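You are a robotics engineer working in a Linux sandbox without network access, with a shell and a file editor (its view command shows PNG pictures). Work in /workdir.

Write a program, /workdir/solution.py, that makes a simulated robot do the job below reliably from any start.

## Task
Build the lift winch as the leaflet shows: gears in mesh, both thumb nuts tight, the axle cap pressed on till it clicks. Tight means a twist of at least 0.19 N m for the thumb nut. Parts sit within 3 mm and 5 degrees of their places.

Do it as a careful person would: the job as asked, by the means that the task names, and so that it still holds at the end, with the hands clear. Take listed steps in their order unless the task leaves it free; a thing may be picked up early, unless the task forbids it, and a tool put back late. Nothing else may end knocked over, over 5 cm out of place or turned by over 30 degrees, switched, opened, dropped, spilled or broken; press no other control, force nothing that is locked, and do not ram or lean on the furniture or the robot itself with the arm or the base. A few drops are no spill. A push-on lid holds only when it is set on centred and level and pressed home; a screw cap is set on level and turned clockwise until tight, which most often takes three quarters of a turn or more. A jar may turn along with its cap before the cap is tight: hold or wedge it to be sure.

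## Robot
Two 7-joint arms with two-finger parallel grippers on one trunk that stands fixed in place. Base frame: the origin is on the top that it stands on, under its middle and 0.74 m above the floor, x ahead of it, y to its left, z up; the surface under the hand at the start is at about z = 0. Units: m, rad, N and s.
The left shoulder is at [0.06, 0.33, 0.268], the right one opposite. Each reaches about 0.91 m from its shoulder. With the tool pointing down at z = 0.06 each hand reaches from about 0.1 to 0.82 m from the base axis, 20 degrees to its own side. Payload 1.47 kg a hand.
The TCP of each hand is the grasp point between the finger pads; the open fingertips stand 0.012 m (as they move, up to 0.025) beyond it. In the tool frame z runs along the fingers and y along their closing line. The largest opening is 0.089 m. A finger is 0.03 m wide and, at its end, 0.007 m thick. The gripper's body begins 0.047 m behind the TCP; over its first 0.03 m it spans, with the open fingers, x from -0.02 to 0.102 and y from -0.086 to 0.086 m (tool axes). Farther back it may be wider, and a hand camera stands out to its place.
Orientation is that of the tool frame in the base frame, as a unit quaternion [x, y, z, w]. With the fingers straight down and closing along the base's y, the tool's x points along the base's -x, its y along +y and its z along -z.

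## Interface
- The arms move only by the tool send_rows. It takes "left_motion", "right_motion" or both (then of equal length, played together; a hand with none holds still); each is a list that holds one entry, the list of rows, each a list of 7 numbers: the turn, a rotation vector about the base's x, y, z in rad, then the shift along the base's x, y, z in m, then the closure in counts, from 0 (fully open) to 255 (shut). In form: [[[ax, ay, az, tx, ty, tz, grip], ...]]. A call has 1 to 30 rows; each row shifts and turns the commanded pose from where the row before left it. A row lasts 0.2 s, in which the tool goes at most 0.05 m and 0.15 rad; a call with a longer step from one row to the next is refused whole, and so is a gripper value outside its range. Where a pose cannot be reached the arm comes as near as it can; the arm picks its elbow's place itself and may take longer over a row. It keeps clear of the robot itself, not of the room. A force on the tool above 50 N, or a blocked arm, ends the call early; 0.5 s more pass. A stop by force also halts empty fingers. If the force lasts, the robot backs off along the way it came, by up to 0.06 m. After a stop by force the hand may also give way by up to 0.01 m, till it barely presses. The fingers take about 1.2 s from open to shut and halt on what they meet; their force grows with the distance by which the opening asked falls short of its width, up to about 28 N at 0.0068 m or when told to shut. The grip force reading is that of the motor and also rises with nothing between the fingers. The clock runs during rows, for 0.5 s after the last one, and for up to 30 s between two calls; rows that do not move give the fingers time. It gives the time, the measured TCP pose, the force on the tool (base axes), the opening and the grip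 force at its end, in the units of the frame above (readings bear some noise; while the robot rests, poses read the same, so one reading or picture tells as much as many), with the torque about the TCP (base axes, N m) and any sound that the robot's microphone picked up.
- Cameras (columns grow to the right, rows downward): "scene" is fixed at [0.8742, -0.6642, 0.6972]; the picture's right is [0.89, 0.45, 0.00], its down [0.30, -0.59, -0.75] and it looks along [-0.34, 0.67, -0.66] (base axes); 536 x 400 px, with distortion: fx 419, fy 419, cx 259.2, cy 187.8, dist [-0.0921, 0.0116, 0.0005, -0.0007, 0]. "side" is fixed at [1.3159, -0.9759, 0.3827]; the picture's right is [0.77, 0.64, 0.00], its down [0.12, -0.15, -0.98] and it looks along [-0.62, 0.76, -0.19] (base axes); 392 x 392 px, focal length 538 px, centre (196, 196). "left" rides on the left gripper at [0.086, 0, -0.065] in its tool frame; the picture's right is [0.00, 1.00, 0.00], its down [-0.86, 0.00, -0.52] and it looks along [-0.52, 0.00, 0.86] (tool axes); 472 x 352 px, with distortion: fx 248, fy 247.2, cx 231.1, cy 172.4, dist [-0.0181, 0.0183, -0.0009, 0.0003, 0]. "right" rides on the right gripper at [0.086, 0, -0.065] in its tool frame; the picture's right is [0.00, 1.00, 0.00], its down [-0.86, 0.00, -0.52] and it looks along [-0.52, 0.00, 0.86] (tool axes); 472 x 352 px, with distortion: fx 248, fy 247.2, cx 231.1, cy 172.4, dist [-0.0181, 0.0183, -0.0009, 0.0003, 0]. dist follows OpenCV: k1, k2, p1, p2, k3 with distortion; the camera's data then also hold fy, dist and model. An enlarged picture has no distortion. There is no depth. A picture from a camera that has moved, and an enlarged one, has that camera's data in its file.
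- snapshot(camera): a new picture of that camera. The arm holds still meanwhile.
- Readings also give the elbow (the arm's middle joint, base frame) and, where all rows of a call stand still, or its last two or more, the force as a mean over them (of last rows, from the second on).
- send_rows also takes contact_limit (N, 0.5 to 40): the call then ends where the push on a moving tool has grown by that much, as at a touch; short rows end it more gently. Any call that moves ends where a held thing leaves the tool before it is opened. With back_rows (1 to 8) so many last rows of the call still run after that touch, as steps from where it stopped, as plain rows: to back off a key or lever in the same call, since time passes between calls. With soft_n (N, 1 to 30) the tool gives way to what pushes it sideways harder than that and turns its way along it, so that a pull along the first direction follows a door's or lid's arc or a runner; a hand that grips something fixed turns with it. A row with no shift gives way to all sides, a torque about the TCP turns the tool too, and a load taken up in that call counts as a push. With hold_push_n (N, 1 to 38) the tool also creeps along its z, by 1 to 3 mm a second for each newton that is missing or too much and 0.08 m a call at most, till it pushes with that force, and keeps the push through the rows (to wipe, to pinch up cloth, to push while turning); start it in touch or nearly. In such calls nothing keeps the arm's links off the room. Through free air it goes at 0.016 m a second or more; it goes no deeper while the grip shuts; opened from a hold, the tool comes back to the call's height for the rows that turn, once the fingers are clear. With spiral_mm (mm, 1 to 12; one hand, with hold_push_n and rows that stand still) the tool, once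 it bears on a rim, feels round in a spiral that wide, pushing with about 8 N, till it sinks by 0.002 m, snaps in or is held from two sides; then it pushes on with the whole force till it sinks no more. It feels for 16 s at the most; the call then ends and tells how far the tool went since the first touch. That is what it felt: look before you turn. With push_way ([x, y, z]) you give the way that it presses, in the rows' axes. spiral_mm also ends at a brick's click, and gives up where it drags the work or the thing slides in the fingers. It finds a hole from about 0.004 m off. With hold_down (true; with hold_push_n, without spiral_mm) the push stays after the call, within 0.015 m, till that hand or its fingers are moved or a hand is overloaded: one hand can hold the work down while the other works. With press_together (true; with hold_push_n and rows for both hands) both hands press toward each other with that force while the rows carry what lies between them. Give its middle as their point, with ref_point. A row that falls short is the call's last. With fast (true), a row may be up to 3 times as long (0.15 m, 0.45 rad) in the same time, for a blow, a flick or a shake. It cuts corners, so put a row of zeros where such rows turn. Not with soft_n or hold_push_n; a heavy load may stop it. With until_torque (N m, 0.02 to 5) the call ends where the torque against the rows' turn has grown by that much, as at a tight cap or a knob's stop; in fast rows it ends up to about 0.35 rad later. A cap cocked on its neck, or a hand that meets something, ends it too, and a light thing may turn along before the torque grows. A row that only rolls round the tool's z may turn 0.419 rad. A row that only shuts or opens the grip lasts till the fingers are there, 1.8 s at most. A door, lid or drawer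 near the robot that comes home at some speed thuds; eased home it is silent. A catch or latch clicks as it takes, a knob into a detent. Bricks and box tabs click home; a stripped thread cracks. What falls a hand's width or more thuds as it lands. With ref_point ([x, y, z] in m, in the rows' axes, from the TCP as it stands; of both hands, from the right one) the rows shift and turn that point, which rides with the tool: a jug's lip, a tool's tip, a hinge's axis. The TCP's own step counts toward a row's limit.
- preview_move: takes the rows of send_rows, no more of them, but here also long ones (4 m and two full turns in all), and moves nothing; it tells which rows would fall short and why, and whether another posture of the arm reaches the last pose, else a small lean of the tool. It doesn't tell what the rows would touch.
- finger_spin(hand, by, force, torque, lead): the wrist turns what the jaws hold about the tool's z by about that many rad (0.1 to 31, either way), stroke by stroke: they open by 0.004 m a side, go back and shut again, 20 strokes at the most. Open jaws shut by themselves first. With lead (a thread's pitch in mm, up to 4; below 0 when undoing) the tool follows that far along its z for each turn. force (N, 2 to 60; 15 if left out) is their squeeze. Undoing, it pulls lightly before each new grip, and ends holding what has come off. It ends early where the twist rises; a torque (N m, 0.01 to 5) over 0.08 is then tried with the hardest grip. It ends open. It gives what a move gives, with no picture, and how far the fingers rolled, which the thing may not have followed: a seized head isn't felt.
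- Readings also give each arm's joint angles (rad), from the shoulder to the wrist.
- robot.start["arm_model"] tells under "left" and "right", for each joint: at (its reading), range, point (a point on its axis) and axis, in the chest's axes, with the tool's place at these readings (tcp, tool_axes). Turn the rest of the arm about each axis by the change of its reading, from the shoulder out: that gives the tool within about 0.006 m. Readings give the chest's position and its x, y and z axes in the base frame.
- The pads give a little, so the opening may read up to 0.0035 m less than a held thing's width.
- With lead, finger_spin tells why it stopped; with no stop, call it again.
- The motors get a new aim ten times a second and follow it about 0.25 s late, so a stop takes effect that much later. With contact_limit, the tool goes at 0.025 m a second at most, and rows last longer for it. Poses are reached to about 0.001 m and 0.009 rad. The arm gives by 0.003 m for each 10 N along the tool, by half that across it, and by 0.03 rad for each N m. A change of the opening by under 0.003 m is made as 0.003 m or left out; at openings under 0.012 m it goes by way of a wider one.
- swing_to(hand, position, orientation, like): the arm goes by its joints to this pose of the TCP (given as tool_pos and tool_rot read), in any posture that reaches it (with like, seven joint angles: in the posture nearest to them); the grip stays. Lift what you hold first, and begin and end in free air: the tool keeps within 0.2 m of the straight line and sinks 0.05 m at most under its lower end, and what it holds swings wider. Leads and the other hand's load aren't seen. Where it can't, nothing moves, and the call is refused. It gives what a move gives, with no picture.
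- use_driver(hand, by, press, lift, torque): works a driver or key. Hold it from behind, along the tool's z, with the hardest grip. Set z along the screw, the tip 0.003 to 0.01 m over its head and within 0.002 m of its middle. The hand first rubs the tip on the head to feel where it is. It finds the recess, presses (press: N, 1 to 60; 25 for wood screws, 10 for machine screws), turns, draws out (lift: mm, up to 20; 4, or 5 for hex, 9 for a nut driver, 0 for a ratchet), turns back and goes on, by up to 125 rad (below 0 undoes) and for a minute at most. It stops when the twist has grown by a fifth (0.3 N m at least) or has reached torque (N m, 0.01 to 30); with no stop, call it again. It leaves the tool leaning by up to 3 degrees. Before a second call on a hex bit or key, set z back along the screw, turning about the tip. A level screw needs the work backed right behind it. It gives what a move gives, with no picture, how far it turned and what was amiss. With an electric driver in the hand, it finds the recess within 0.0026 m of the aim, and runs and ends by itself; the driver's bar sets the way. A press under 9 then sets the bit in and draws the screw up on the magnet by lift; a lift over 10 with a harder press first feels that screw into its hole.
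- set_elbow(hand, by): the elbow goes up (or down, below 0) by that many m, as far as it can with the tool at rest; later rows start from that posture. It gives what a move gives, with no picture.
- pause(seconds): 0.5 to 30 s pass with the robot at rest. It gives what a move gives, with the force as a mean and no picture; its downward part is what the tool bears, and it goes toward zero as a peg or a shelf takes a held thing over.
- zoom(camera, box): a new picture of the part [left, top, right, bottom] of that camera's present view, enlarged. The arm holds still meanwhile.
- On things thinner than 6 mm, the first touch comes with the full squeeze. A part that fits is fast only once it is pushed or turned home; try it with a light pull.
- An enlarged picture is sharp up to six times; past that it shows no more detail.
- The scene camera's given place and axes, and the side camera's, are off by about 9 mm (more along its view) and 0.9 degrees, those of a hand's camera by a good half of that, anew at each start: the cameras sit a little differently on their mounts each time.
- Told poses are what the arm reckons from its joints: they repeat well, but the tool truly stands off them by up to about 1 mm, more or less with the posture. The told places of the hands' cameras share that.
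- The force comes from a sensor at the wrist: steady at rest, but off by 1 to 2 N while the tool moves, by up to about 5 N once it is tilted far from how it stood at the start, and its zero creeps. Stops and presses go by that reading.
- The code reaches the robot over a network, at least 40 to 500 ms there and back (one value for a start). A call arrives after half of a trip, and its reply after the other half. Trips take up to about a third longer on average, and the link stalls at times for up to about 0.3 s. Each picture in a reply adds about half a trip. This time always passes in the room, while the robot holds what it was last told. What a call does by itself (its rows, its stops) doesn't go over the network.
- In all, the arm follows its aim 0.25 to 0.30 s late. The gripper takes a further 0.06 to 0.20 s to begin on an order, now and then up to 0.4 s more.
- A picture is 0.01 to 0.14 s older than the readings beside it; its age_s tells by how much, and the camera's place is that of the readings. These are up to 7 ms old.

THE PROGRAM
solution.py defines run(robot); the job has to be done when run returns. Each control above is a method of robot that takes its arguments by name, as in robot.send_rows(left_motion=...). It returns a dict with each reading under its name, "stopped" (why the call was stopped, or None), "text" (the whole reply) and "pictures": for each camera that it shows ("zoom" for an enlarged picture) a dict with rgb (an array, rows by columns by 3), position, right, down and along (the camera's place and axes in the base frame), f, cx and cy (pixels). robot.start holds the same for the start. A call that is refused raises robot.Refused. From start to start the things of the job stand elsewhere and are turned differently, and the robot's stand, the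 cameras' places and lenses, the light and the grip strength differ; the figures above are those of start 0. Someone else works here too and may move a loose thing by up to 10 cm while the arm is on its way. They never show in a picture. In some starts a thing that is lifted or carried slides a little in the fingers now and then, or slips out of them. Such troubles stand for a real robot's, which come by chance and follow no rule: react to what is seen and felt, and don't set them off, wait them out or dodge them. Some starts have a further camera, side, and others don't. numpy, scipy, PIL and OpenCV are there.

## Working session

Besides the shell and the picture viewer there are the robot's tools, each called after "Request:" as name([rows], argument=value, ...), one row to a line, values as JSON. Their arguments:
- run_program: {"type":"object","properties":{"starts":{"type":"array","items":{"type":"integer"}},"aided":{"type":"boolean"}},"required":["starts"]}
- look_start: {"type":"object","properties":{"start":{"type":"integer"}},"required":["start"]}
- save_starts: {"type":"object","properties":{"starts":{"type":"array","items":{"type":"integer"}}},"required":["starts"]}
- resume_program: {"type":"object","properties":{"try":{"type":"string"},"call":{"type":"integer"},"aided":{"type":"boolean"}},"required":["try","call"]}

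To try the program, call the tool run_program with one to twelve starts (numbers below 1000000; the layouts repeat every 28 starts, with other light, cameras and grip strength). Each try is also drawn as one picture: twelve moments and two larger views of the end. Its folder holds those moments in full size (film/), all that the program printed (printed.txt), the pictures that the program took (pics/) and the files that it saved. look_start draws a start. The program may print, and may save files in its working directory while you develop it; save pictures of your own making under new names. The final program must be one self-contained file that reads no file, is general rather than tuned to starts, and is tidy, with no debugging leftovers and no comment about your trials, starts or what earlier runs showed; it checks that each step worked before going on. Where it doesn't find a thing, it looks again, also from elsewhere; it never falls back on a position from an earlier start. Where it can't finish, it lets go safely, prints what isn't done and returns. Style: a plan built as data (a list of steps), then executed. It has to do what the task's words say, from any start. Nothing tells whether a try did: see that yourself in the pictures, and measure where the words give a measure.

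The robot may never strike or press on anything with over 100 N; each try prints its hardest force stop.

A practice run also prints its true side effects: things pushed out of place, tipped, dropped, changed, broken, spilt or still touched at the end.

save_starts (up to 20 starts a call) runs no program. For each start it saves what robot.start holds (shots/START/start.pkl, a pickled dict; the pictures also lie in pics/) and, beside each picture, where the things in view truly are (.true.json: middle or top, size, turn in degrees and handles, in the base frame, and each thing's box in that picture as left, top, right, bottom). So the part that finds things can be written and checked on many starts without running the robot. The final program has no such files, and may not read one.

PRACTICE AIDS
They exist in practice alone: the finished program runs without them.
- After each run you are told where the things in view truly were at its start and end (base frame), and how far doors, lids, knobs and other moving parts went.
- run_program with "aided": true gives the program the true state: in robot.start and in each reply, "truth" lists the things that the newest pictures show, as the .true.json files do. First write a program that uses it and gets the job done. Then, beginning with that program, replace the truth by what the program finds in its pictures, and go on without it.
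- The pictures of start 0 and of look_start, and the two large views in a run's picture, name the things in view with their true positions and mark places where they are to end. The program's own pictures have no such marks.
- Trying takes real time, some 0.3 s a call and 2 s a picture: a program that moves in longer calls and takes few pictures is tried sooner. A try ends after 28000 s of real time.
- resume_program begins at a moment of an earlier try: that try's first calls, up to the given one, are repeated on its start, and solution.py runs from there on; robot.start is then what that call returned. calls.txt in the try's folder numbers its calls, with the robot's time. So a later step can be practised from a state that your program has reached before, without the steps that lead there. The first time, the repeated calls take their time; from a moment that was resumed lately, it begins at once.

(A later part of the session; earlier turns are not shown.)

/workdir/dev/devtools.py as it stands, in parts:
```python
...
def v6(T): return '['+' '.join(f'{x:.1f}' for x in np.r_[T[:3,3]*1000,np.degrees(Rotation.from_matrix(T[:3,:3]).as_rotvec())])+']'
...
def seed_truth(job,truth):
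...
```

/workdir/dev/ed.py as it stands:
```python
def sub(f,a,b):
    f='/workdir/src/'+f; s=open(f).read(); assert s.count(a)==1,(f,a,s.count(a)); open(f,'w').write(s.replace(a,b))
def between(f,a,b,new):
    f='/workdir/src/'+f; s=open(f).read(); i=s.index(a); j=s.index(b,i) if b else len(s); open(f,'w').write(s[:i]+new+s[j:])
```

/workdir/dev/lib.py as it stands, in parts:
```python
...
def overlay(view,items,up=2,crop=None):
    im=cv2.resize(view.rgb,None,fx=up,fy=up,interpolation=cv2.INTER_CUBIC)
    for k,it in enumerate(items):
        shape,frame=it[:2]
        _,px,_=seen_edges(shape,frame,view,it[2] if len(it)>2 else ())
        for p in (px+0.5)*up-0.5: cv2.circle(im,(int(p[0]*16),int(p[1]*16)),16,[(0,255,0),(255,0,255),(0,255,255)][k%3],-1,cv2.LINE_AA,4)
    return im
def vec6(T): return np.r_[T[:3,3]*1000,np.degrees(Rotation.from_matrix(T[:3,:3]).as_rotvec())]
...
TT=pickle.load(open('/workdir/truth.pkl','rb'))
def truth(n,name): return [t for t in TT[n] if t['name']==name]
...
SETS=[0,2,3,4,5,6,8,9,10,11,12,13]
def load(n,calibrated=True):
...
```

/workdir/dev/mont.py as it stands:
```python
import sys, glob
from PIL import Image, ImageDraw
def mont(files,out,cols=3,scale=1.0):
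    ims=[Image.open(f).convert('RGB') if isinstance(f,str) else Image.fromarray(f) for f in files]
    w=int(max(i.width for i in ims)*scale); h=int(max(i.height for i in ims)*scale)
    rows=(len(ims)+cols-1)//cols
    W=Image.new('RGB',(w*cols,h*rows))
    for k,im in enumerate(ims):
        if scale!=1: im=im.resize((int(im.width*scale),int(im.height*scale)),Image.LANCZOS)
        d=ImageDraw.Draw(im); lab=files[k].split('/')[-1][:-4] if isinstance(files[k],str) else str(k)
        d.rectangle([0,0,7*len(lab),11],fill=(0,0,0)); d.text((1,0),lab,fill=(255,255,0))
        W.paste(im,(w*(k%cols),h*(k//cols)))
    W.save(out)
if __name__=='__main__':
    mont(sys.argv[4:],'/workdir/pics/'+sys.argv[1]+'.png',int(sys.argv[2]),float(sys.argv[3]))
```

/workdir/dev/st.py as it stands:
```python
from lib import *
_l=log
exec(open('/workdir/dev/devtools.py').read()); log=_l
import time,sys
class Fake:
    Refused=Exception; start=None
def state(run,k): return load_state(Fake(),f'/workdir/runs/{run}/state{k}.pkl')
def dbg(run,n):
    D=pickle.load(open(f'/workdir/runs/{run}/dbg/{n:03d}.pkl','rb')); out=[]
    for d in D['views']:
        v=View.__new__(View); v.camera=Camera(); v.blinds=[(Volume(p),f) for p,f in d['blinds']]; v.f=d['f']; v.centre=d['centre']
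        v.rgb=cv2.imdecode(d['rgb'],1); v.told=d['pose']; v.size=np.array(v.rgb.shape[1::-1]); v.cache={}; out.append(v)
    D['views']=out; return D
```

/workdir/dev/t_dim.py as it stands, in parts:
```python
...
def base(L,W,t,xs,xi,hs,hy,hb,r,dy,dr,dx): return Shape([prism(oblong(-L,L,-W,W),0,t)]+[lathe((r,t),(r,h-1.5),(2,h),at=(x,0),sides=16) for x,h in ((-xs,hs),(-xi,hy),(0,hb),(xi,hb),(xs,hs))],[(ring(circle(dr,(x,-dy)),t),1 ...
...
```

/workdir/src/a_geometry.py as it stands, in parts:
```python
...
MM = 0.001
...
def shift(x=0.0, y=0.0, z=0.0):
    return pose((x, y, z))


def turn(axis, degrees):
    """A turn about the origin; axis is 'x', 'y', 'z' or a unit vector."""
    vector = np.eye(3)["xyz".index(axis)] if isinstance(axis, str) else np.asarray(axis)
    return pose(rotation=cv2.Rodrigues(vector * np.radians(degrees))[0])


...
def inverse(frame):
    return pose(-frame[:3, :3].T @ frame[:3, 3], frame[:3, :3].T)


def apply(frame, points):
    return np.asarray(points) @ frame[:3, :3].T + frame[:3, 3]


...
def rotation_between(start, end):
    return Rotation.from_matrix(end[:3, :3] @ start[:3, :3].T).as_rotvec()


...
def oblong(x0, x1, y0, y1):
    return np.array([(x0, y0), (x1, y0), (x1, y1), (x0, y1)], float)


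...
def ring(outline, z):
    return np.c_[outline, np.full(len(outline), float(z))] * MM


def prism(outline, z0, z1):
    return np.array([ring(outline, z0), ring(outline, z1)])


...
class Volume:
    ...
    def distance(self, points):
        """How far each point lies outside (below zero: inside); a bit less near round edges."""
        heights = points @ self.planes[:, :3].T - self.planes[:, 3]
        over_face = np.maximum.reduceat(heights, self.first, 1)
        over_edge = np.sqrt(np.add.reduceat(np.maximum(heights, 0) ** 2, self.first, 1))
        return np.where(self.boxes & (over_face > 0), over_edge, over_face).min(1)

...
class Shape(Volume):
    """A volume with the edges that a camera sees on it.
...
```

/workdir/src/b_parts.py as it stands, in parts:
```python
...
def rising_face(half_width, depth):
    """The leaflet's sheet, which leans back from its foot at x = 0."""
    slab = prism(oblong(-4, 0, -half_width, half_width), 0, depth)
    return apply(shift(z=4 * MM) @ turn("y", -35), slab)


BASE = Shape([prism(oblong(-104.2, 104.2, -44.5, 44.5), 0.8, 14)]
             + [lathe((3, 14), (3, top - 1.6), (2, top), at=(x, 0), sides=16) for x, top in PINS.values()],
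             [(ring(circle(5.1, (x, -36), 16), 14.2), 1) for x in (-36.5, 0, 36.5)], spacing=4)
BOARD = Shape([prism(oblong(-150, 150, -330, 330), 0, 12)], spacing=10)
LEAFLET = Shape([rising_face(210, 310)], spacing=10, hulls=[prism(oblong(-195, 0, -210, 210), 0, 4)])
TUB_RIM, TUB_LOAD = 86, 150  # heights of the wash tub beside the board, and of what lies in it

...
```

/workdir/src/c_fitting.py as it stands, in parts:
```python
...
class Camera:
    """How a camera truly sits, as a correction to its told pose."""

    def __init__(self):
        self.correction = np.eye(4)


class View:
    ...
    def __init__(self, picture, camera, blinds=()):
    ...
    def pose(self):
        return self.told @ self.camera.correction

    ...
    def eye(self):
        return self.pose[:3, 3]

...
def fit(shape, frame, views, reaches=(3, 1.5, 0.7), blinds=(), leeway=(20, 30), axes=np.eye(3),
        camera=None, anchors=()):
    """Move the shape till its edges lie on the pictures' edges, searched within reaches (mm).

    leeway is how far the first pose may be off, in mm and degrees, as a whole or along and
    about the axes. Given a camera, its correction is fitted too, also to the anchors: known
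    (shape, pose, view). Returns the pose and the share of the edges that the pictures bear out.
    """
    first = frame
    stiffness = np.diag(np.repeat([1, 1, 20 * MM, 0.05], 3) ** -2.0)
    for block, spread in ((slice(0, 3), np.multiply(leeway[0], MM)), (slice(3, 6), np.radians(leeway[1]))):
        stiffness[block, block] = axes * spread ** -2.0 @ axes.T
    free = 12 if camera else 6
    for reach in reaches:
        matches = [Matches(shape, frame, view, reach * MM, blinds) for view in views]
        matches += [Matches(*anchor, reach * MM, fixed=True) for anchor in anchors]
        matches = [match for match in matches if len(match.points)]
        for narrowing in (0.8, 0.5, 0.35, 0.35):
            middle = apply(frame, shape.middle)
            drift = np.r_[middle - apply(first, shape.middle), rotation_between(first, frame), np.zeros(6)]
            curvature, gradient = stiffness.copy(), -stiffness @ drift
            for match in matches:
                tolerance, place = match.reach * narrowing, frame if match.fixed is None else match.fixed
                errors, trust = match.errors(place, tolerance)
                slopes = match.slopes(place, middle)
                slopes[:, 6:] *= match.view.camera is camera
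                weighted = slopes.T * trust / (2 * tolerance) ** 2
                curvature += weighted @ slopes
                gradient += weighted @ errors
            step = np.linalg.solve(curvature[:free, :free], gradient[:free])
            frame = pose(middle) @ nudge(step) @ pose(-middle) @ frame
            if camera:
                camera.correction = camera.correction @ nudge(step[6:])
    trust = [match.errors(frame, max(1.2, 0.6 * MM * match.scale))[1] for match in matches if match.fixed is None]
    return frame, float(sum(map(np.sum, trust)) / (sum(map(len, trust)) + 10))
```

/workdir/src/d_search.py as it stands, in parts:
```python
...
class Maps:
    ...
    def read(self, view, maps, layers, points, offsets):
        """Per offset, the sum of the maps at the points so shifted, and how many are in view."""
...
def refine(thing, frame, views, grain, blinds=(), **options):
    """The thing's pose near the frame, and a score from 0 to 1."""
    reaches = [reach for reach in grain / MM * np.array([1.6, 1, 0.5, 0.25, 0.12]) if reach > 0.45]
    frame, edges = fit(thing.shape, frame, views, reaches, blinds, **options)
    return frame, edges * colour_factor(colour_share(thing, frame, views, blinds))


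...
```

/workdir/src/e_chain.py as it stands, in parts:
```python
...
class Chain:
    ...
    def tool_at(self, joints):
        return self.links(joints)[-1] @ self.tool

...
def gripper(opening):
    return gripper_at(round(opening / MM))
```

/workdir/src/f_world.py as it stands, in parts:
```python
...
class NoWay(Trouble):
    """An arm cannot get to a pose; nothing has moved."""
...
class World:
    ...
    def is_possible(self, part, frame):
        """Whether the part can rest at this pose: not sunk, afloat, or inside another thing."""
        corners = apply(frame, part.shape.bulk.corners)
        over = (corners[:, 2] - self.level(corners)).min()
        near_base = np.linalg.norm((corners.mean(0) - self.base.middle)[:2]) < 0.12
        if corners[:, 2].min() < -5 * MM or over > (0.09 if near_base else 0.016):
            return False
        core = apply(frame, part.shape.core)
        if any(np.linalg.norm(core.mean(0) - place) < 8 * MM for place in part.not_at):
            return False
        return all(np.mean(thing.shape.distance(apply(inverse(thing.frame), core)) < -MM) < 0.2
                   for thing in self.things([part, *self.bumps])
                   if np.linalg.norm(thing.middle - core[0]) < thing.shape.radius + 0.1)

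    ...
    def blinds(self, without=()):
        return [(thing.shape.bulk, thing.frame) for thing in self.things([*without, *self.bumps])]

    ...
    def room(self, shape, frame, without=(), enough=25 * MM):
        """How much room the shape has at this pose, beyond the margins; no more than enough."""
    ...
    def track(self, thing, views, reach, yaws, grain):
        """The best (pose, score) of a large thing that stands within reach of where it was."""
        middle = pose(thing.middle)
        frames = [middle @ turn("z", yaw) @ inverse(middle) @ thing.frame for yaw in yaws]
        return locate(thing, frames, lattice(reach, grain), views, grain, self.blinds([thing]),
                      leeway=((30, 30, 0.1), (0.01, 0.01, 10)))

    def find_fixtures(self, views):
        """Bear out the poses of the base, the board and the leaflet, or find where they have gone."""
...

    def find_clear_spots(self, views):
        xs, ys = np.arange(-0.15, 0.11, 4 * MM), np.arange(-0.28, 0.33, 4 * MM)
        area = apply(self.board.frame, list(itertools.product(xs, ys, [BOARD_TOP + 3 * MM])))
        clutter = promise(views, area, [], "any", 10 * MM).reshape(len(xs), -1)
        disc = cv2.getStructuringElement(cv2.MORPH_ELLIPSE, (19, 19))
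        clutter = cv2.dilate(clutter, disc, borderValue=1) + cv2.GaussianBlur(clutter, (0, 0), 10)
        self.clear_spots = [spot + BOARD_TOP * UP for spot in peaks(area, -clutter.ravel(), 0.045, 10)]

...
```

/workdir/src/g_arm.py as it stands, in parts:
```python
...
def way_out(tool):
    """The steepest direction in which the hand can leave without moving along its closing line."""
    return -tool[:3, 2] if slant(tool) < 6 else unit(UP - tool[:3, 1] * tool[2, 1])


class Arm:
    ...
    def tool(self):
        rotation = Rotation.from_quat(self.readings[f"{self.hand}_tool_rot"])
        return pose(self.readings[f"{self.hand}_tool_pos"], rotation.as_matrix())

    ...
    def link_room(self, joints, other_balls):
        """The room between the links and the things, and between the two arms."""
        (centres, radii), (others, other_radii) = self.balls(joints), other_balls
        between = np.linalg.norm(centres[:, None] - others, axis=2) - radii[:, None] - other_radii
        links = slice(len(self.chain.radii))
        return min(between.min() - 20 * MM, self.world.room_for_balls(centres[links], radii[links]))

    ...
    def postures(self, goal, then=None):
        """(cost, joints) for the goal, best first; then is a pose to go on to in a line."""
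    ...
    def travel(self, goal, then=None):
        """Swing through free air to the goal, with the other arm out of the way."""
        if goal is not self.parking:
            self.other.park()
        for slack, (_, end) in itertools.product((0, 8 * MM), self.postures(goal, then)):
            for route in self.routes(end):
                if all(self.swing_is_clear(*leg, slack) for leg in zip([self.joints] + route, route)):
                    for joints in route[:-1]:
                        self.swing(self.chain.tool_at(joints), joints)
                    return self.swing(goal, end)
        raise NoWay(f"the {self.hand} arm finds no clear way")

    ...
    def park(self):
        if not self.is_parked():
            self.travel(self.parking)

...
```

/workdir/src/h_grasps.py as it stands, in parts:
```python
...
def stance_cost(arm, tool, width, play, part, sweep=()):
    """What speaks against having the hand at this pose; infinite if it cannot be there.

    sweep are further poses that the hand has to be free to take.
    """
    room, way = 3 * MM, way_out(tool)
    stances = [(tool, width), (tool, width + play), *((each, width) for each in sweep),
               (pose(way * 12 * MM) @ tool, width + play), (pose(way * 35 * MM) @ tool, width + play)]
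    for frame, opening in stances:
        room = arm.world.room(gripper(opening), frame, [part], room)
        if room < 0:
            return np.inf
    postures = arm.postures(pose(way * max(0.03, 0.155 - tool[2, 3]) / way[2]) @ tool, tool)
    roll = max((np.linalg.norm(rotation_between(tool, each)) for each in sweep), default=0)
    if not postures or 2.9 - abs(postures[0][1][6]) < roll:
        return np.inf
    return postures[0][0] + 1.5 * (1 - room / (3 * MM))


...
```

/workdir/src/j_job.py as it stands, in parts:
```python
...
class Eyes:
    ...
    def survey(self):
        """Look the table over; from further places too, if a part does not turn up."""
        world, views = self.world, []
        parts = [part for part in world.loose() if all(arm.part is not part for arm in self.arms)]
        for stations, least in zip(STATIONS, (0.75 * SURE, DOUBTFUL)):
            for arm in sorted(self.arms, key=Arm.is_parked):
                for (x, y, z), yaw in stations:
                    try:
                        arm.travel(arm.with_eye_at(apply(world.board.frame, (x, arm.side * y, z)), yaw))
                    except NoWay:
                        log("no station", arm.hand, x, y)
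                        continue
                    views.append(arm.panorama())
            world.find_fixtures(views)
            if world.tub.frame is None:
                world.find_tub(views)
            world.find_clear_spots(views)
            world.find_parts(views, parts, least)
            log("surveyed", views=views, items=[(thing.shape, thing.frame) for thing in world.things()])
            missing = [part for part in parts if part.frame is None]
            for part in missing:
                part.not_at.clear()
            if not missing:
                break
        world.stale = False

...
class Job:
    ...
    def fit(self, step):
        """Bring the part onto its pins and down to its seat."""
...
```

Request:
resume_program(try="027_start9", call=302, aided=true)

```text
start 9: the program ran to its end; ended at 481 s after 10 calls; force stops 0; side effects: none; picture: runs/029_start9/film.png
truly, at the start (base frame, m): winch base middle [0.44, -0.11, 0.061], turned -123.0 degrees; double gear middle [0.45, -0.277, 0.023], turned 147.0 degrees; drive pinion middle [0.472, -0.358, 0.049], turned -129.0 degrees; brass collar middle [0.682, -0.155, 0.007], turned 89.0 degrees; drum gear middle [0.354, -0.331, 0.015], turned -58.0 degrees; string drum middle [0.549, -0.423, 0.014], turned -123.0 degrees; white spacer middle [0.443, 0.282, 0.014], turned -41.0 degrees; black pillar middle [0.476, 0.074, 0.038], turned 60.0 degrees; black pillar middle [0.378, 0.202, 0.038], turned 4.0 degrees; top plate middle [0.6, -0.07, 0.025], turned 90.0 degrees; winch crank middle [0.655, -0.274, 0.029], turned -120.0 degrees; thumb nut middle [0.688, -0.055, 0.006], turned -148.0 degrees; thumb nut middle [0.367, 0.159, 0.011], turned -156.0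 degrees; axle cap middle [0.612, 0.07, 0.019], turned 78.0 degrees; winch project board middle [0.525, -0.07, 0.011], turned 90.0 degrees; winch leaflet middle [0.198, -0.047, 0.133], turned 80.0 degrees
truly, at the end (base frame, m): winch base middle [0.44, -0.11, 0.061], turned -123.0 degrees; double gear middle [0.44, -0.109, 0.037], turned 171.0 degrees; drive pinion middle [0.46, -0.079, 0.063], turned -79.0 degrees; drum gear middle [0.421, -0.14, 0.047], turned 3.0 degrees; string drum middle [0.421, -0.14, 0.062], turned -171.0 degrees; white spacer middle [0.44, -0.11, 0.062], turned -78.0 degrees; black pillar middle [0.486, -0.038, 0.052], turned -45.0 degrees; black pillar middle [0.395, -0.181, 0.052], turned 150.0 degrees; top plate middle [0.6, -0.07, 0.025], turned 90.0 degrees; winch crank middle [0.655, -0.274, 0.029], turned -120.0 degrees; thumb nut middle [0.688, -0.055, 0.006], turned -148.0 degrees; thumb nut middle [0.367, 0.159, 0.011], turned -157.0 degrees; axle cap middle [0.612, 0.07, 0.019], turned 78.0 degrees; winch leaflet middle [0.161, -0.023, 0.133], turned 86.0 degrees; winch project board middle [0.525, -0.07, 0.011], turned 90.0 degrees; orange t-shirt middle [0.18, -0.544, 0.039], its own corners (two of the hem, then the upper outer ends) [[0.185, -0.463, 0.006], [0.203, -0.539, 0.005], [0.082, -0.56, 0.005], [0.253, -0.483, 0.007]], the middle of its top edge [0.128, -0.636, 0.006], 17% lying open
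begin [([0.198, -0.047, 0.133], 80.0)] [1.002, 0.543, -0.012, 1.508, 0.007, 1.093, 1.426] [0.395, -0.1813, 0.1549] [-0.8, 0.1, -0.3]
swung [([0.163, -0.022, 0.133], 86.0)] [0.974, -0.384, -0.023, 2.709, -0.049, 0.764, -2.503] [0.255, 0.0632, 0.1388] [-0.2, -0.3, 0.4]
swung [([0.161, -0.023, 0.133], 86.0)] [0.997, -0.3, 0.014, 2.63, -0.075, 0.782, -1.906] [0.2533, 0.0397, 0.1394] [-0.7, 0.1, 0.0]
swung [([0.161, -0.023, 0.133], 86.0)] [0.88, -0.042, 0.065, 2.351, -0.044, 0.888, -0.424] [0.3044, 0.0036, 0.1391] [-0.6, 0.0, -0.1]
```

```bash
cd /workdir/dev; export OMP_NUM_THREADS=1 OPENBLAS_NUM_THREADS=1; cat > t_leaf.py <<'E'
exec(open('/workdir/dev/st.py').read())
j=state('027_start9',12); w=j.world; a=j.arms[1]
for q in ([0.974, -0.384, -0.023, 2.709, -0.049, 0.764, -2.503],[0.997, -0.3, 0.014, 2.63, -0.075, 0.782, -1.906],[0.88, -0.042, 0.065, 2.351, -0.044, 0.888, -0.424]):
    q=np.array(q); T=a.chain.tool_at(q)
    print(v6(T),'hand',w.room(gripper(a.opening),T)*1000,'links',a.link_room(q,a.other.parked_balls)*1000)
E
python t_leaf.py; cd ..; dev/lg 027_start2 200 | head -40
```

```text
[255.3 63.4 138.9 30.6 174.1 -1.7] hand -7.881390212000633 links 72.49187169806041
[253.6 39.8 139.8 -15.2 175.6 -0.1] hand -7.92405294967456 links 73.90468323064563
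[304.5 3.5 139.3 -135.6 113.9 3.9] hand 25.0 links 116.0733496268265
0s c0 ===== 0 find: board, leaflet and base
9s c7 scene project board 0.6673 [531.3 -74.8 0 0 0 0]
9s c7 near project board 0.3379 [522.1 -66.1 0 0 0 0.5] #1
9s c7 scene leaflet 0.3706 [268.6 -102.8 0 0 0 4.3]
9s c7 near leaflet 0.2356 [279.5 -76.3 0 0 0 0.9] #2
9s c7 near base 0.2191 [466.0 -71.5 12.0 0 0 89.5]
9s c7 ===== 1 calibrate: left camera
33s c21 calibrated left [0.64 0.65 0.57 0.61 0.57] [465.1 -70.2 12.2 -0.1 0 90.2] [4.3 1.5 3.9 -0.2 0.3 -0.4] [0.47, 0.39]
33s c21 ===== 2 calibrate: right camera
55s c35 calibrated right [0.68 0.7  0.6  0.61 0.54] [464.5 -69.6 10.7 0 0.1 90.5] [-3.9 3.2 0.9 0.1 0.2 0.1] [0.54, 0.57]
55s c35 ===== 3 survey: parts
100s c78 fixture winch base 0.3181 [-0.7 -1.6 0.2 0 0 -0.4]
100s c78 fixture project board 0.4203 [3.9 -3.8 0 0 0 -0.2]
100s c78 fixture leaflet 0.29 [16.2 3.9 0 0 0 -0.3]
100s c78 fixture far leaflet 0.3771 [26.4 12.4 0 0 0 -0.8]
100s c78 search double gear True 0.3957 [338.8 -331.7 -1.7 -0.5 0.3 0.1]
100s c78 search drum gear True 0.4117 [428.8 -282.8 9.9 -0.4 -0.1 54.1]
100s c78 search drive pinion True 0.325 [361.6 -173.1 0.4 -0.2 -0.2 27.7]
100s c78 search string drum True 0.305 [558.7 -416.4 3.0 6.8 -4.5 0.8]
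100s c78 search winch crank True 0.4385 [579.2 -306.2 9.5 0.8 0 90.3]
100s c78 search top plate True 0.475 [601.0 -69.7 21.2 -0.5 -0.6 90.3]
100s c78 search black pillar True 0.5085 [411.5 109.8 12.2 -0.1 0.1 -0.7]
100s c78 search black pillar True 0.1183 [447.8 274.4 -1.9 0.8 2.6 0.4]
100s c78 search thumb nut True 0.3952 [553.7 97.4 9.5 -0.1 0.1 -1.8]
100s c78 search thumb nut True 0.3518 [501.0 174.8 9.7 -0.3 0.1 -2.9]
100s c78 search white spacer True 0.4126 [617.9 163.3 12.9 -0.6 -0.1 0.8]
100s c78 search brass collar True 0.319 [651.8 -5.5 11.9 -1.3 1.1 3.0]
100s c78 search axle cap True 0.4479 [494.3 63.1 12.6 -1.1 1.7 -0.2]
100s c78 search drive pinion False 0.3039 [361.5 -173.2 0.3 -0.1 -0.1 27.9]
100s c78 search string drum False 0.551 [556.7 -409.1 5.6 18.6 16.3 -82.3]
100s c78 search black pillar False 0.4971 [450.4 315.2 8.5 75.8 60.0 -63.2]
100s c78 search thumb nut False 0.4224 [505.6 173.1 12.6 2.1 0.7 -119.5]
100s c78 search brass collar False 0.3586 [652.9 -4.9 12.9 7.4 -1.2 -155.5]
100s c78 surveyed #3
100s c78 ===== 4 fit: double gear (blue)
138s c83 candidates [(0, np.float32(0.54)), (175, np.float32(0.36)), (0, np.float32(0.66)), (14, np.float32(0.23))]
138s c83 inspected double gear right 0.6592 [339.3 -330.7 -0.2 0 0 -12.6] [338.8 -331.7 -1.7 -0.5 0.3 0.1] #4
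138s c83 plan double gear right 1.117 0.0276 [0 0 38.2 0 180.0 0] [339.3 -330.7 38.1 -157.8 86.7 0] [466.1 -70.2 24.9 -0.1 0 -44.9]
148s c87 last look 0.6735 [0.1 0 -0.1 0 0 0] #5
153s c90 gripped double gear 0.0276 0.0276 [0.6 0 -0.3 0.2 0.3 0.3] [0.3 0.5 0.4]
```

```bash
cd /workdir/dev; export OMP_NUM_THREADS=1 OPENBLAS_NUM_THREADS=1; python - <<'E'
from ed import *
sub('g_arm.py','''        if goal is not self.parking:
            self.other.park()
''','''        if self.world.room(gripper(self.opening), goal) < 0:
            raise NoWay(f"there is no room for the {self.hand} hand")
        if goal is not self.parking:
            self.other.park()
''')
sub('h_grasps.py','''    room, way = 3 * MM, way_out(tool)
    stances = [(tool, width), (tool, width + play), *((each, width) for each in sweep),
               (pose(way * 12 * MM) @ tool, width + play), (pose(way * 35 * MM) @ tool, width + play)]
''','''    room, way = 3 * MM, way_out(tool)
    above = [pose(way * rise) @ tool for rise in (0, 12 * MM, 35 * MM, max(0.03, 0.155 - tool[2, 3]) / way[2])]
    stances = [(tool, width), *((each, width) for each in sweep), *((each, width + play) for each in above)]
''')
sub('h_grasps.py','''arm.postures(pose(way * max(0.03, 0.155 - tool[2, 3]) / way[2]) @ tool, tool)''','''arm.postures(above[-1], tool)''')
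sub('b_parts.py','''LEAFLET = Shape([rising_face(210, 310)], spacing=10, hulls=[prism(oblong(-195, 0, -210, 210), 0, 4)])''',
'''LEAFLET = Shape([rising_face(210, 310)], spacing=10,
                hulls=[np.array([ring(oblong(-195, 0, -210, 210), 0), ring(oblong(-182, -180, -210, 210), 254)])])''')
sub('f_world.py','np.mean(thing.shape.distance(apply','np.mean(thing.shape.bulk.distance(apply')
E
cat > t_s2.py <<'E'
exec(open('/workdir/dev/st.py').read())
D=dbg('027_start2',3); j=state('027_start2',4); w=j.world
for k,v in enumerate(D['views']):
    out=[]
    for t in (w.base,w.board):
        f,s=fit(t.shape,t.frame,[v],(6,4,2,1,.6),w.blinds([t]),((20,20,.01),(.01,.01,5)))
        out.append((v6(inverse(t.frame)@f),round(s,2)))
    print(k,v6(v.pose),out)
E
python t_s2.py; ls ../runs/027_start2/dbg/003*; grep -n "" ../runs/027_start2/calls.txt | sed -n 33,80p | cut -c1-60 | paste - - - -
```

```text
0 [271.5 -262.0 451.2 114.1 104.4 29.4] [('[0.9 3.6 -0.0 0.0 -0.0 0.4]', 0.72), ('[-3.7 1.9 0.0 0.0 0.0 0.3]', 0.52)]
1 [484.3 -454.2 420.7 -0.1 -173.1 -48.3] [('[-0.2 3.4 -0.0 -0.0 0.0 0.5]', 0.65), ('[-1.5 0.1 -0.0 0.0 0.0 -0.1]', 0.36)]
2 [676.6 -231.3 440.2 109.3 -109.7 -30.4] [('[0.5 2.1 -0.0 -0.0 -0.0 0.4]', 0.73), ('[-1.1 1.8 -0.0 -0.0 -0.0 0.3]', 0.71)]
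3 [268.7 126.8 447.3 104.5 115.2 32.4] [('[-0.0 -0.3 0.0 -0.0 0.0 0.0]', 0.64), ('[-0.0 0.2 -0.0 0.0 0.0 0.0]', 0.71)]
4 [478.0 319.0 417.2 148.6 0.8 0.2] [('[-1.1 -0.3 -0.0 -0.0 0.0 0.3]', 0.51), ('[0.5 0.0 -0.0 -0.0 0.0 0.0]', 0.59)]
5 [671.2 100.2 437.1 109.9 -108.9 -30.7] [('[-0.5 0.6 -0.0 -0.0 0.0 0.2]', 0.65), ('[-0.0 -0.3 -0.0 -0.0 -0.0 0.0]', 0.79)]
../runs/027_start2/dbg/003.pkl
../runs/027_start2/dbg/003_0_surveyed.jpg
../runs/027_start2/dbg/003_1_surveyed.jpg
../runs/027_start2/dbg/003_2_surveyed.jpg
../runs/027_start2/dbg/003_3_surveyed.jpg
../runs/027_start2/dbg/003_4_surveyed.jpg
../runs/027_start2/dbg/003_5_surveyed.jpg
33:33 53.0 s zoom	34:34 55.2 s swing_to	35:35 55.6 s zoom	36:36 58.4 s swing_to
37:37 58.8 s zoom	38:38 59.4 s zoom	39:39 60.0 s zoom	40:40 60.5 s zoom
41:41 61.2 s zoom	42:42 61.9 s zoom	43:43 68.0 s swing_to	44:44 68.4 s zoom
45:45 69.0 s zoom	46:46 69.7 s zoom	47:47 70.3 s zoom	48:48 71.0 s zoom
49:49 71.5 s zoom	50:50 74.9 s swing_to	51:51 75.3 s zoom	52:52 75.9 s zoom
53:53 76.5 s zoom	54:54 77.2 s zoom	55:55 77.8 s zoom	56:56 78.5 s zoom
57:57 81.0 s swing_to	58:58 83.5 s swing_to	59:59 84.0 s zoom	60:60 84.6 s zoom
61:61 85.2 s zoom	62:62 85.8 s zoom	63:63 86.5 s zoom	64:64 87.1 s zoom
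65:65 93.3 s swing_to	66:66 93.7 s zoom	67:67 94.3 s zoom	68:68 95.0 s zoom
69:69 95.6 s zoom	70:70 96.2 s zoom	71:71 96.8 s zoom	72:72 99.8 s swing_to
73:73 100.3 s zoom	74:74 100.9 s zoom	75:75 101.5 s zoom	76:76 102.1 s zoom
77:77 102.7 s zoom	78:78 103.3 s zoom	79:79 133.3 s swing_to	80:80 135.2 s swing_to
```

```bash
cd /workdir/dev; export OMP_NUM_THREADS=1 OPENBLAS_NUM_THREADS=1; cat t_search.py | head -60; cat > t_reg.py <<'E'
exec(open('/workdir/dev/st.py').read())
def register(w,view):
    view.told, view.camera = view.pose, Camera()
    fit(BASE, w.base.frame, [view], (6, 3, 1.5, 0.7), w.blinds([w.base]), (0.01, 0.01), camera=view.camera, anchors=[(BOARD, w.board.frame, view)])
    return view.camera.correction
for run,n,k in (('027_start2',3,4),('027_start9',3,4)):
    D=dbg(run,n); j=state(run,k); w=j.world; V=D['views']
    def scores(): 
        return np.array([refine(p,p.frame,V,3*MM,w.blinds([p]),leeway=(8,15))[1] for p in w.parts if p.frame is not None])
    print(scores(),[round(w.track(t,V,10*MM,(0,),5*MM)[1],2) for t in (w.base,w.board,w.leaflet)])
    t=time.time()
    for v in V: print(v6(register(w,v)))
    print(time.time()-t)
    print(scores(),[round(w.track(t,V,10*MM,(0,),5*MM)[1],2) for t in (w.base,w.board,w.leaflet)])
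E
python t_reg.py
```

```text
from lib import *
exec(open('devtools.py').read())
import time,sys
ORDER=['top plate','double gear','drum gear','drive pinion','thumb nut','brass collar','axle cap','black pillar','winch crank','white spacer','string drum']
for n in map(int,sys.argv[1:]) if len(sys.argv)>1 else SETS:
    cams,pan,cal=load(n)
    class J: world=World()
    seed_truth(J,TT[n]); w=J.world
    w.base.frame,_=fit(BASE,w.base.frame,cal['right'],(6,3,1.5,.7))
    T={p:p.middle for p in w.parts}
    for p in w.parts: p.frame=None
    t0=time.time(); msg=''
    order=sorted(w.parts,key=lambda p:ORDER.index(p.name))
    def err(p,f): return min(np.linalg.norm(apply(f,p.shape.middle)-T[q]) for q in T if q.name==p.name)*1e3 if f is not None else 999
    seen=[]; _l=World.look_at_spot
    def las(s,*a): r=_l(s,*a); seen.append(r); return r
    w.look_at_spot=lambda *a: las(w,*a)
    for upright,thr in ((True,SURE),(False,.15)):
        for p in order:
            if p.frame is not None: continue
            t1=time.time(); seen.clear()
            f,s=w.look_for(p,pan,upright)
            false=max([r[1] for r in seen if err(p,r[0])>12],default=0)
            if s>thr: p.frame=f
            msg+=f"{'' if upright else '*'}{p.name.split()[-1][:4]} {s*100:.0f}"+(f'/{false*100:.0f}' if false>.15 else '')+(f' e{err(p,f):.0f}' if err(p,f)>3 else '')+(f' t{angle_between(f[:3,2],UP):.0f}' if f is not None and angle_between(f[:3,2],UP)>5 else '')+(f' {time.time()-t1:.0f}s' if time.time()-t1>8 else '')+'; '
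    print(n,f'{time.time()-t0:.0f}s',msg,flush=True)
    pickle.dump([(p.name,p.frame) for p in w.parts],open(f'/tmp/found{n}.pkl','wb'))
[0.39 0.41 0.32 0.56 0.36 0.41 0.44 0.54 0.37 0.38 0.41 0.29 0.47] [np.float32(0.32), np.float32(0.43), np.float32(0.38)]
[0.4 -0.7 0.5 -0.4 -0.2 0.3]
[0.9 0.8 -1.3 0.1 -0.4 0.2]
[0.9 -1.6 -1.7 -0.1 -0.0 0.4]
[0.1 -0.7 0.4 -0.1 -0.0 0.0]
[2.0 3.3 -0.4 0.4 -0.3 -0.1]
[0.5 -3.3 -0.2 -0.4 -0.1 -0.0]
0.17629361152648926
[0.53 0.54 0.47 0.59 0.53 0.71 0.62 0.6  0.57 0.53 0.55 0.55 0.58] [np.float32(0.67), np.float32(0.73), np.float32(0.43)]
[0.35 0.46 0.49 0.58 0.38 0.11 0.64 0.53 0.41 0.48 0.52 0.49 0.41] [np.float32(0.44), np.float32(0.33), np.float32(0.44)]
[-1.1 -1.4 0.5 -0.3 0.1 -0.0]
[6.9 4.8 2.1 0.5 -0.8 -0.4]
[1.7 -1.2 0.7 -0.1 -0.1 -0.2]
[-0.8 -2.4 -0.8 -0.3 0.1 -0.0]
[-2.1 0.4 -1.5 -0.0 0.2 0.0]
[0.3 -1.5 -0.6 -0.3 -0.1 -0.2]
0.17904305458068848
[0.37 0.42 0.41 0.51 0.42 0.13 0.61 0.71 0.58 0.45 0.52 0.5  0.55] [np.float32(0.62), np.float32(0.62), np.float32(0.39)]
```

```bash
cd /workdir/dev; export OMP_NUM_THREADS=1 OPENBLAS_NUM_THREADS=1; python - <<'E'
from ed import *
sub('c_fitting.py','''    def __init__(self):
        self.correction = np.eye(4)
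''','''    def __init__(self, leeway=(20, 3)):
        self.correction = np.eye(4)
        self.leeway = leeway  # how large the correction may be, in mm and degrees
''')
sub('c_fitting.py','''    first = frame
    stiffness = np.diag(np.repeat([1, 1, 20 * MM, 0.05], 3) ** -2.0)
    for block, spread in ((slice(0, 3), np.multiply(leeway[0], MM)), (slice(3, 6), np.radians(leeway[1]))):
        stiffness[block, block] = axes * spread ** -2.0 @ axes.T
    free = 12 if camera else 6
''','''    first, free, camera = frame, 12 if camera else 6, camera or Camera()
    stiffness = np.diag(np.repeat([1, 1, camera.leeway[0] * MM, np.radians(camera.leeway[1])], 3) ** -2.0)
    for block, spread in ((slice(0, 3), np.multiply(leeway[0], MM)), (slice(3, 6), np.radians(leeway[1]))):
        stiffness[block, block] = axes * spread ** -2.0 @ axes.T
''')
sub('c_fitting.py','''            drift = np.r_[middle - apply(first, shape.middle), rotation_between(first, frame), np.zeros(6)]
''','''            drift = np.r_[middle - apply(first, shape.middle), rotation_between(first, frame),
                          camera.correction[:3, 3], rotation_between(np.eye(4), camera.correction)]
''')
sub('c_fitting.py','''            if camera:
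                camera.correction''','''            if free == 12:
                camera.correction''')
E
cat > t_reg.py <<'E'
exec(open('/workdir/dev/st.py').read())
def register(w,view,lee):
    view.told, view.camera = view.pose0, Camera(lee)
    fit(BASE, w.base.frame, [view], (6, 3, 1.5, 0.7), w.blinds([w.base]), (0.01, 0.01), camera=view.camera, anchors=[(BOARD, w.board.frame, view)])
    return view.camera.correction
def sets():
    for run,n,k in (('027_start2',3,4),('027_start9',3,4)):
        D=dbg(run,n); j=state(run,k); yield run,j.world,D['views']
    for n in SETS:
        cams,pan,cal=load(n)
        class J: world=World()
        seed_truth(J,TT[n]); w=J.world
        w.base.frame,_=fit(BASE,w.base.frame,cal['right'],(6,3,1.5,.7))
        w.find_fixtures(pan)
        import os
        if os.path.exists(f'/tmp/found{n}.pkl'):
            F=pickle.load(open(f'/tmp/found{n}.pkl','rb'))
            for p,(nm,f) in zip(w.parts,F):
                if f is not None: p.frame=f
        yield n,w,pan
for name,w,V in sets():
    for v in V: v.pose0=v.pose
    def scores(): 
        s=np.array([refine(p,p.frame,V,3*MM,w.blinds([p]),leeway=(8,15))[1] for p in w.parts if p.frame is not None])
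        return f'{s.mean():.2f}/{np.sort(s)[1]:.2f}'
    msg=[scores()]
    for lee in ((20,3),(.5,.5),(.15,.3),(.03,.3)):
        C=np.array([vec6(register(w,v,lee)) for v in V])
        msg.append(scores()+f' ({np.abs(C[:,:3]).max():.1f} {np.abs(C[:,3:]).max():.1f})')
    print(name,msg,flush=True)
E
python t_reg.py
```

```text
027_start2 ['0.41/0.32', '0.57/0.52 (3.2 0.4)', '0.54/0.49 (1.3 0.4)', '0.52/0.48 (0.1 0.3)', '0.51/0.47 (0.0 0.3)']
027_start9 ['0.45/0.35', '0.49/0.43 (2.6 0.3)', '0.53/0.45 (0.7 0.2)', '0.53/0.48 (0.1 0.2)', '0.53/0.48 (0.0 0.2)']
0 ['0.48/0.38', '0.55/0.45 (1.8 0.2)', '0.56/0.44 (0.8 0.2)', '0.55/0.44 (0.1 0.2)', '0.55/0.44 (0.0 0.2)']
2 ['0.46/0.38', '0.46/0.36 (6.2 0.7)', '0.50/0.43 (0.6 0.4)', '0.49/0.44 (0.1 0.3)', '0.49/0.44 (0.0 0.3)']
3 ['0.48/0.38', '0.53/0.48 (9.9 1.2)', '0.54/0.42 (0.5 0.4)', '0.53/0.42 (0.1 0.4)', '0.53/0.41 (0.0 0.4)']
4 ['0.46/0.34', '0.53/0.42 (5.3 0.6)', '0.53/0.40 (0.6 0.3)', '0.54/0.42 (0.1 0.2)', '0.54/0.42 (0.0 0.2)']
5 ['0.46/0.38', '0.62/0.49 (1.8 0.3)', '0.62/0.49 (0.8 0.2)', '0.58/0.46 (0.1 0.2)', '0.58/0.45 (0.0 0.2)']
6 ['0.40/0.26', '0.50/0.37 (4.5 0.7)', '0.46/0.35 (0.8 0.4)', '0.45/0.37 (0.1 0.3)', '0.45/0.37 (0.0 0.3)']
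8 ['0.47/0.34', '0.56/0.41 (5.0 0.5)', '0.56/0.44 (0.7 0.1)', '0.56/0.44 (0.2 0.2)', '0.55/0.44 (0.0 0.2)']
9 ['0.35/0.24', '0.41/0.27 (26.0 3.2)', '0.41/0.29 (0.8 1.1)', '0.41/0.27 (0.1 0.8)', '0.40/0.26 (0.0 0.8)']
10 ['0.49/0.40', '0.51/0.35 (6.8 0.6)', '0.52/0.43 (0.5 0.2)', '0.52/0.43 (0.1 0.2)', '0.52/0.43 (0.0 0.2)']
11 ['0.47/0.36', '0.58/0.50 (4.3 0.4)', '0.57/0.45 (0.3 0.3)', '0.57/0.48 (0.0 0.3)', '0.57/0.48 (0.0 0.3)']
12 ['0.39/0.19', '0.53/0.18 (3.2 0.4)', '0.49/0.19 (0.7 0.4)', '0.48/0.20 (0.1 0.4)', '0.48/0.20 (0.0 0.4)']
13 ['0.38/0.30', '0.51/0.33 (4.8 0.6)', '0.50/0.30 (1.1 0.4)', '0.48/0.26 (0.2 0.4)', '0.48/0.26 (0.0 0.4)']
```

```bash
cd /workdir/dev; export OMP_NUM_THREADS=1 OPENBLAS_NUM_THREADS=1; python - <<'E'
from ed import *
sub('f_world.py','''    def find_clear_spots(self, views):''','''    def align(self, views):
        """Turn each view a little, so that it has the base and the board where the others have them."""
        for view in views:
            view.told, view.camera = view.pose, Camera((0.5, 0.5))
            fit(BASE, self.base.frame, [view], (6, 3, 1.5, 0.7), self.blinds([self.base]), (0.01, 0.01),
                camera=view.camera, anchors=[(BOARD, self.board.frame, view)])

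    def find_clear_spots(self, views):''')
sub('j_job.py','''            world.find_fixtures(views)
''','''            world.find_fixtures(views)
            world.align(views)
''')
E
python - <<'E'
from lib import *
for n in (2,8,9):
    t=truth(n,'winch leaflet')[0]; F=pose((*t['centre'][:2],0))@turn('z',t['yaw']-90)@shift(x=.0965); print(n,vec6(F))
E
grep -h "leaflet" ../runs/02[27]_*/log.txt | grep -v ===== | cut -c1-120; python mont.py lf 2 1 ../runs/027_start2/dbg/002_?_near.jpg
```

```text
2 [305.5 -62.    0.    0.    0.    0. ]
8 [293.3119   0.9041   0.       0.       0.      -9.    ]
9 [293.0339 -63.757    0.       0.       0.     -10.    ]
8s c7 scene leaflet 0.4336 [250.7 -11.9 -0.0 0.0 0.0 -4.8]
8s c7 near leaflet 0.285 [278.7 3.1 -0.0 0.0 0.0 -4.6] #2
77s c78 fixture leaflet 0.2298 [12.3 -5.2 -0.0 0.0 -0.0 -2.1]
77s c78 fixture far leaflet 0.4137 [14.4 -0.8 -0.0 -0.0 0.0 -4.0]
9s c7 scene leaflet 0.3706 [268.6 -102.8 -0.0 0.0 0.0 4.3]
9s c7 near leaflet 0.2356 [279.5 -76.3 0.0 0.0 0.0 0.9] #2
100s c78 fixture leaflet 0.29 [16.2 3.9 -0.0 -0.0 0.0 -0.3]
100s c78 fixture far leaflet 0.3771 [26.4 12.4 0.0 0.0 -0.0 -0.8]
303s c186 fixture leaflet 0.3324 [10.3 8.4 0.0 0.0 -0.0 -0.6]
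464s c264 fixture leaflet 0.3685 [-0.1 0.1 0.0 0.0 -0.0 0.0]
633s c344 fixture leaflet 0.3849 [0.0 -0.1 0.0 0.0 -0.0 0.0]
931s c506 fixture leaflet 0.3535 [1.1 0.4 -0.0 0.0 0.0 0.5]
8s c7 scene leaflet 0.4198 [297.1 -72.2 -0.0 0.0 -0.0 -10.2]
8s c7 near leaflet 0.4234 [294.7 -67.0 0.0 0.0 -0.0 -10.0] #2
74s c78 fixture leaflet 0.4593 [-3.1 -5.5 0.0 0.0 -0.0 -0.3]
526s c354 fixture leaflet 0.04044 [-15.9 5.7 -0.0 0.0 -0.0 -1.0]
526s c354 fixture far leaflet 0.4343 [-40.4 37.8 -0.0 -0.0 0.0 6.3]
```

View /workdir/pics/lf.png

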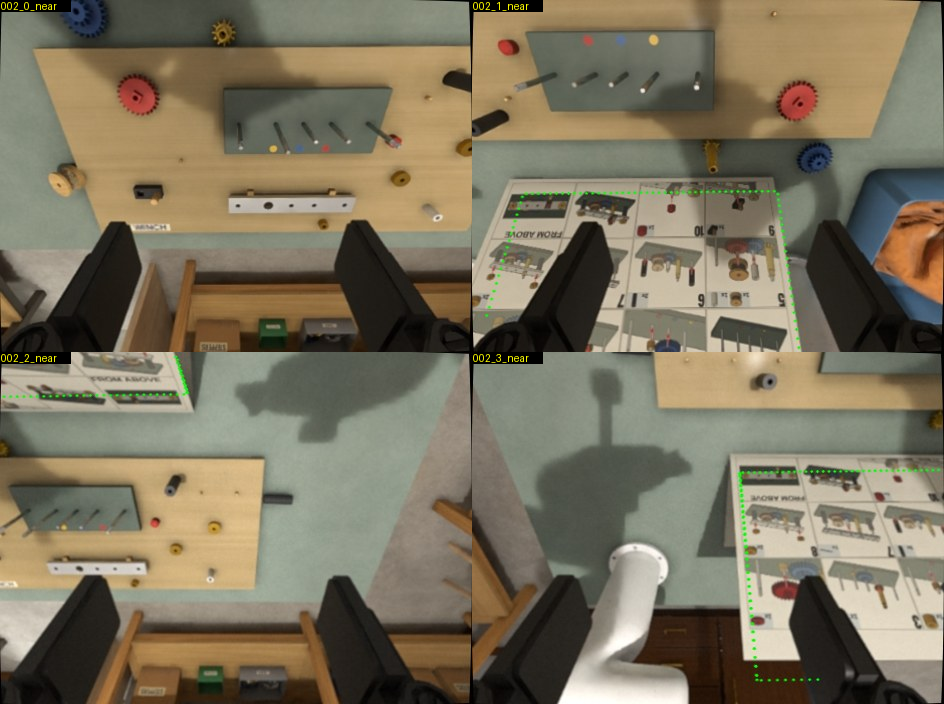

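```bash
cd /workdir/dev; export OMP_NUM_THREADS=1 OPENBLAS_NUM_THREADS=1; ../dev/lg 027_start2 170 | awk '{t=$1+0} t>=138 && t<=304' | grep -v candidates | head -50; cat > t_s2.py <<'E'
exec(open('/workdir/dev/st.py').read())
import glob
j=state('027_start2',4); w=j.world; F0=w.leaflet.frame; print(v6(F0))
ims=[]
for f in sorted(glob.glob('/workdir/runs/027_start2/dbg/*_0_surveyed.jpg'))[:2]:
    n=int(f.split('/')[-1][:3]); D=dbg('027_start2',n); V=D['views']
    w.leaflet.frame=F0
    w.align(V)
    fr,s=w.track(w.leaflet,V,.05,range(-6,7,2),5*MM); print(n,v6(fr),s)
    for v in V:
        if abs(v.eye[0]-.675)<.02: ims.append(overlay(v,[(LEAFLET,F0)],up=1)[:420])
cv2.imwrite('/workdir/pics/lf.png',cv2.resize(np.vstack([np.hstack(ims[:2]),np.hstack(ims[2:4])]),None,fx=.55,fy=.55,interpolation=cv2.INTER_AREA)[...,::-1])
E
python t_s2.py
```

```text
138s c83 inspected double gear right 0.6592 [339.3 -330.7 -0.2 0 0 -12.6] [338.8 -331.7 -1.7 -0.5 0.3 0.1] #4
138s c83 plan double gear right 1.117 0.0276 [0 0 38.2 0 180.0 0] [339.3 -330.7 38.1 -157.8 86.7 0] [466.1 -70.2 24.9 -0.1 0 -44.9]
148s c87 last look 0.6735 [0.1 0 -0.1 0 0 0] #5
153s c90 gripped double gear 0.0276 0.0276 [0.6 0 -0.3 0.2 0.3 0.3] [0.3 0.5 0.4]
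162s c95 in hand 0.6105 [-0.6 -0.9 0.3 0 0.4 -0.1] 0.6142 [-1.2 -0.9 1.0 0 0.1 -0.1] #6
162s c96 base 0.6225 [1.0 1.2 -0.1 0 0 0.4] #7
168s c99 touch [-0.1 0 0 0 0 0] [0 0.2 46.8 0.3 0 0.3] 60.83 [0.2 0.4 0.2]
171s c100 lowered 0 6 [0.5 -0.5 14.0 0.1 -0.3 -134.7] [-0.3  0.5  1.3]
171s c100 reached True [0.5 -0.5 14.0 0.1 -0.3 -134.7]
174s c103 base 0.6672 [0 -0.2 -0.1 0 0 0] #8
174s c104 gauged double gear 0.6365 [0 -0.2 14.1 0 0 -134.7] #9
174s c104 ===== 5 fit: brass collar (red)
185s c108 inspected brass collar right 0.8072 [650.5 -5.2 10.5 0 0 -151.9] [652.9 -4.9 12.9 7.4 -1.2 -155.5] #10
185s c108 plan brass collar right 3.034 0.016 [-7.5 0 30.3 0 180.0 0] [643.3 -3.0 40.8 -26.4 -178.1 0] [464.7 -32.8 24.7 0 0.1 135.5]
201s c112 last look 0.7375 [0.2 0.4 0 0 0 0] #11
206s c115 gripped brass collar 0.0155 0.016 [-0.2 0.3 0.1 0 0.2 -0.1] [0.  0.3 0.6]
215s c120 in hand 0.7904 [0 0 0.5 0 -0.6 0] 0.7965 [-0.4 0 1.1 0 -1.0 0] #12
215s c121 base 0.6229 [-0.8 0.8 0 0 0 0] #13
221s c124 touch [-0.1 0 0 0 0 0] [0.3 -0.2 47.5 0 0.2 -0.1] 61.45 [0.2 0.4 0.2]
224s c125 lowered 0 6 [36.6 -0.1 13.5 -0.1 0.2 44.9] [0.4 0.4 1.1]
224s c125 reached True [36.6 -0.1 13.5 -0.1 0.2 44.9]
228s c128 base 0.6463 [0.1 0 -0.2 0 0 0] #14
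228s c129 gauged brass collar 0.6209 [36.4 0 12.4 0 0 45.3] #15
228s c129 ===== 6 fit: drive pinion (yellow)
234s c133 inspected drive pinion right 0.7074 [359.7 -172.7 -0.6 0 0 28.4] [361.5 -173.2 0.3 -0.1 -0.1 27.9] #16
234s c133 plan drive pinion right 0.5742 0.014 [0 0 62.5 0 180.0 0] [359.7 -172.7 61.9 154.6 -92.1 0] [464.6 -106.5 24.5 0 0.1 135.5]
243s c137 last look 0.6909 [0.4 -0.1 0 0 0 0] #17
250s c140 gripped drive pinion 0.0139 0.014 [0.5 -0.6 -0.6 0.2 -0.4 0.4] [0.2 0.4 0.6]
254s c142 HEARD thud send_rows
254s c142 TROUBLE the drive pinion slipped out of the fingers
303s c186 fixture winch base 0.2655 [-0.5 -1.5 0.2 0 0 -0.4]
303s c186 fixture far winch base 0.2644 [-0.5 -1.5 0.2 0 0 -0.4]
303s c186 fixture project board 0.4127 [0.2 0.1 0 0 0 0]
303s c186 fixture leaflet 0.3324 [10.3 8.4 0 0 0 -0.6]
303s c186 kept drum gear 0.3777 [0 -0.2 0.1 -0.7 0.3 0.6]
303s c186 kept string drum 0.5697 [0 0.1 0 0.1 -0.1 0.5]
303s c186 kept winch crank 0.3356 [0.4 -0.1 -0.2 0.1 -0.6 0]
303s c186 kept top plate 0.4061 [0.1 -0.1 0.5 -0.1 0 -0.1]
303s c186 kept black pillar 0.4712 [-0.1 0 -0.1 0.2 -0.1 25.4]
303s c186 kept black pillar 0.5103 [-0.3 -0.2 0.2 0.2 0.2 -8.8]
303s c186 kept thumb nut 0.3551 [0 -0.1 -0.2 0.1 0 -0.7]
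303s c186 kept thumb nut 0.4117 [0.1 -0.2 -0.3 0 -1.0 0.8]
303s c186 kept white spacer 0.3781 [-0.1 -0.1 0.1 0 0.4 -0.3]
303s c186 kept axle cap 0.4926 [0.3 0 -0.3 0.3 -1.5 -5.1]
303s c186 search drive pinion True 0.1244 [293.6 -182.5 1.0 -2.7 -0.9 -2.9]
303s c186 search drive pinion False 0.2914 [345.3 -174.4 13.0 61.1 -30.6 -101.7]
303s c186 surveyed #18
[295.7 -72.1 -0.0 0.0 0.0 0.5]
3 [308.4 -63.3 -0.0 0.0 0.0 0.3] 0.3380241
18 [306.3 -62.7 0.0 -0.0 -0.0 0.2] 0.49900216
```

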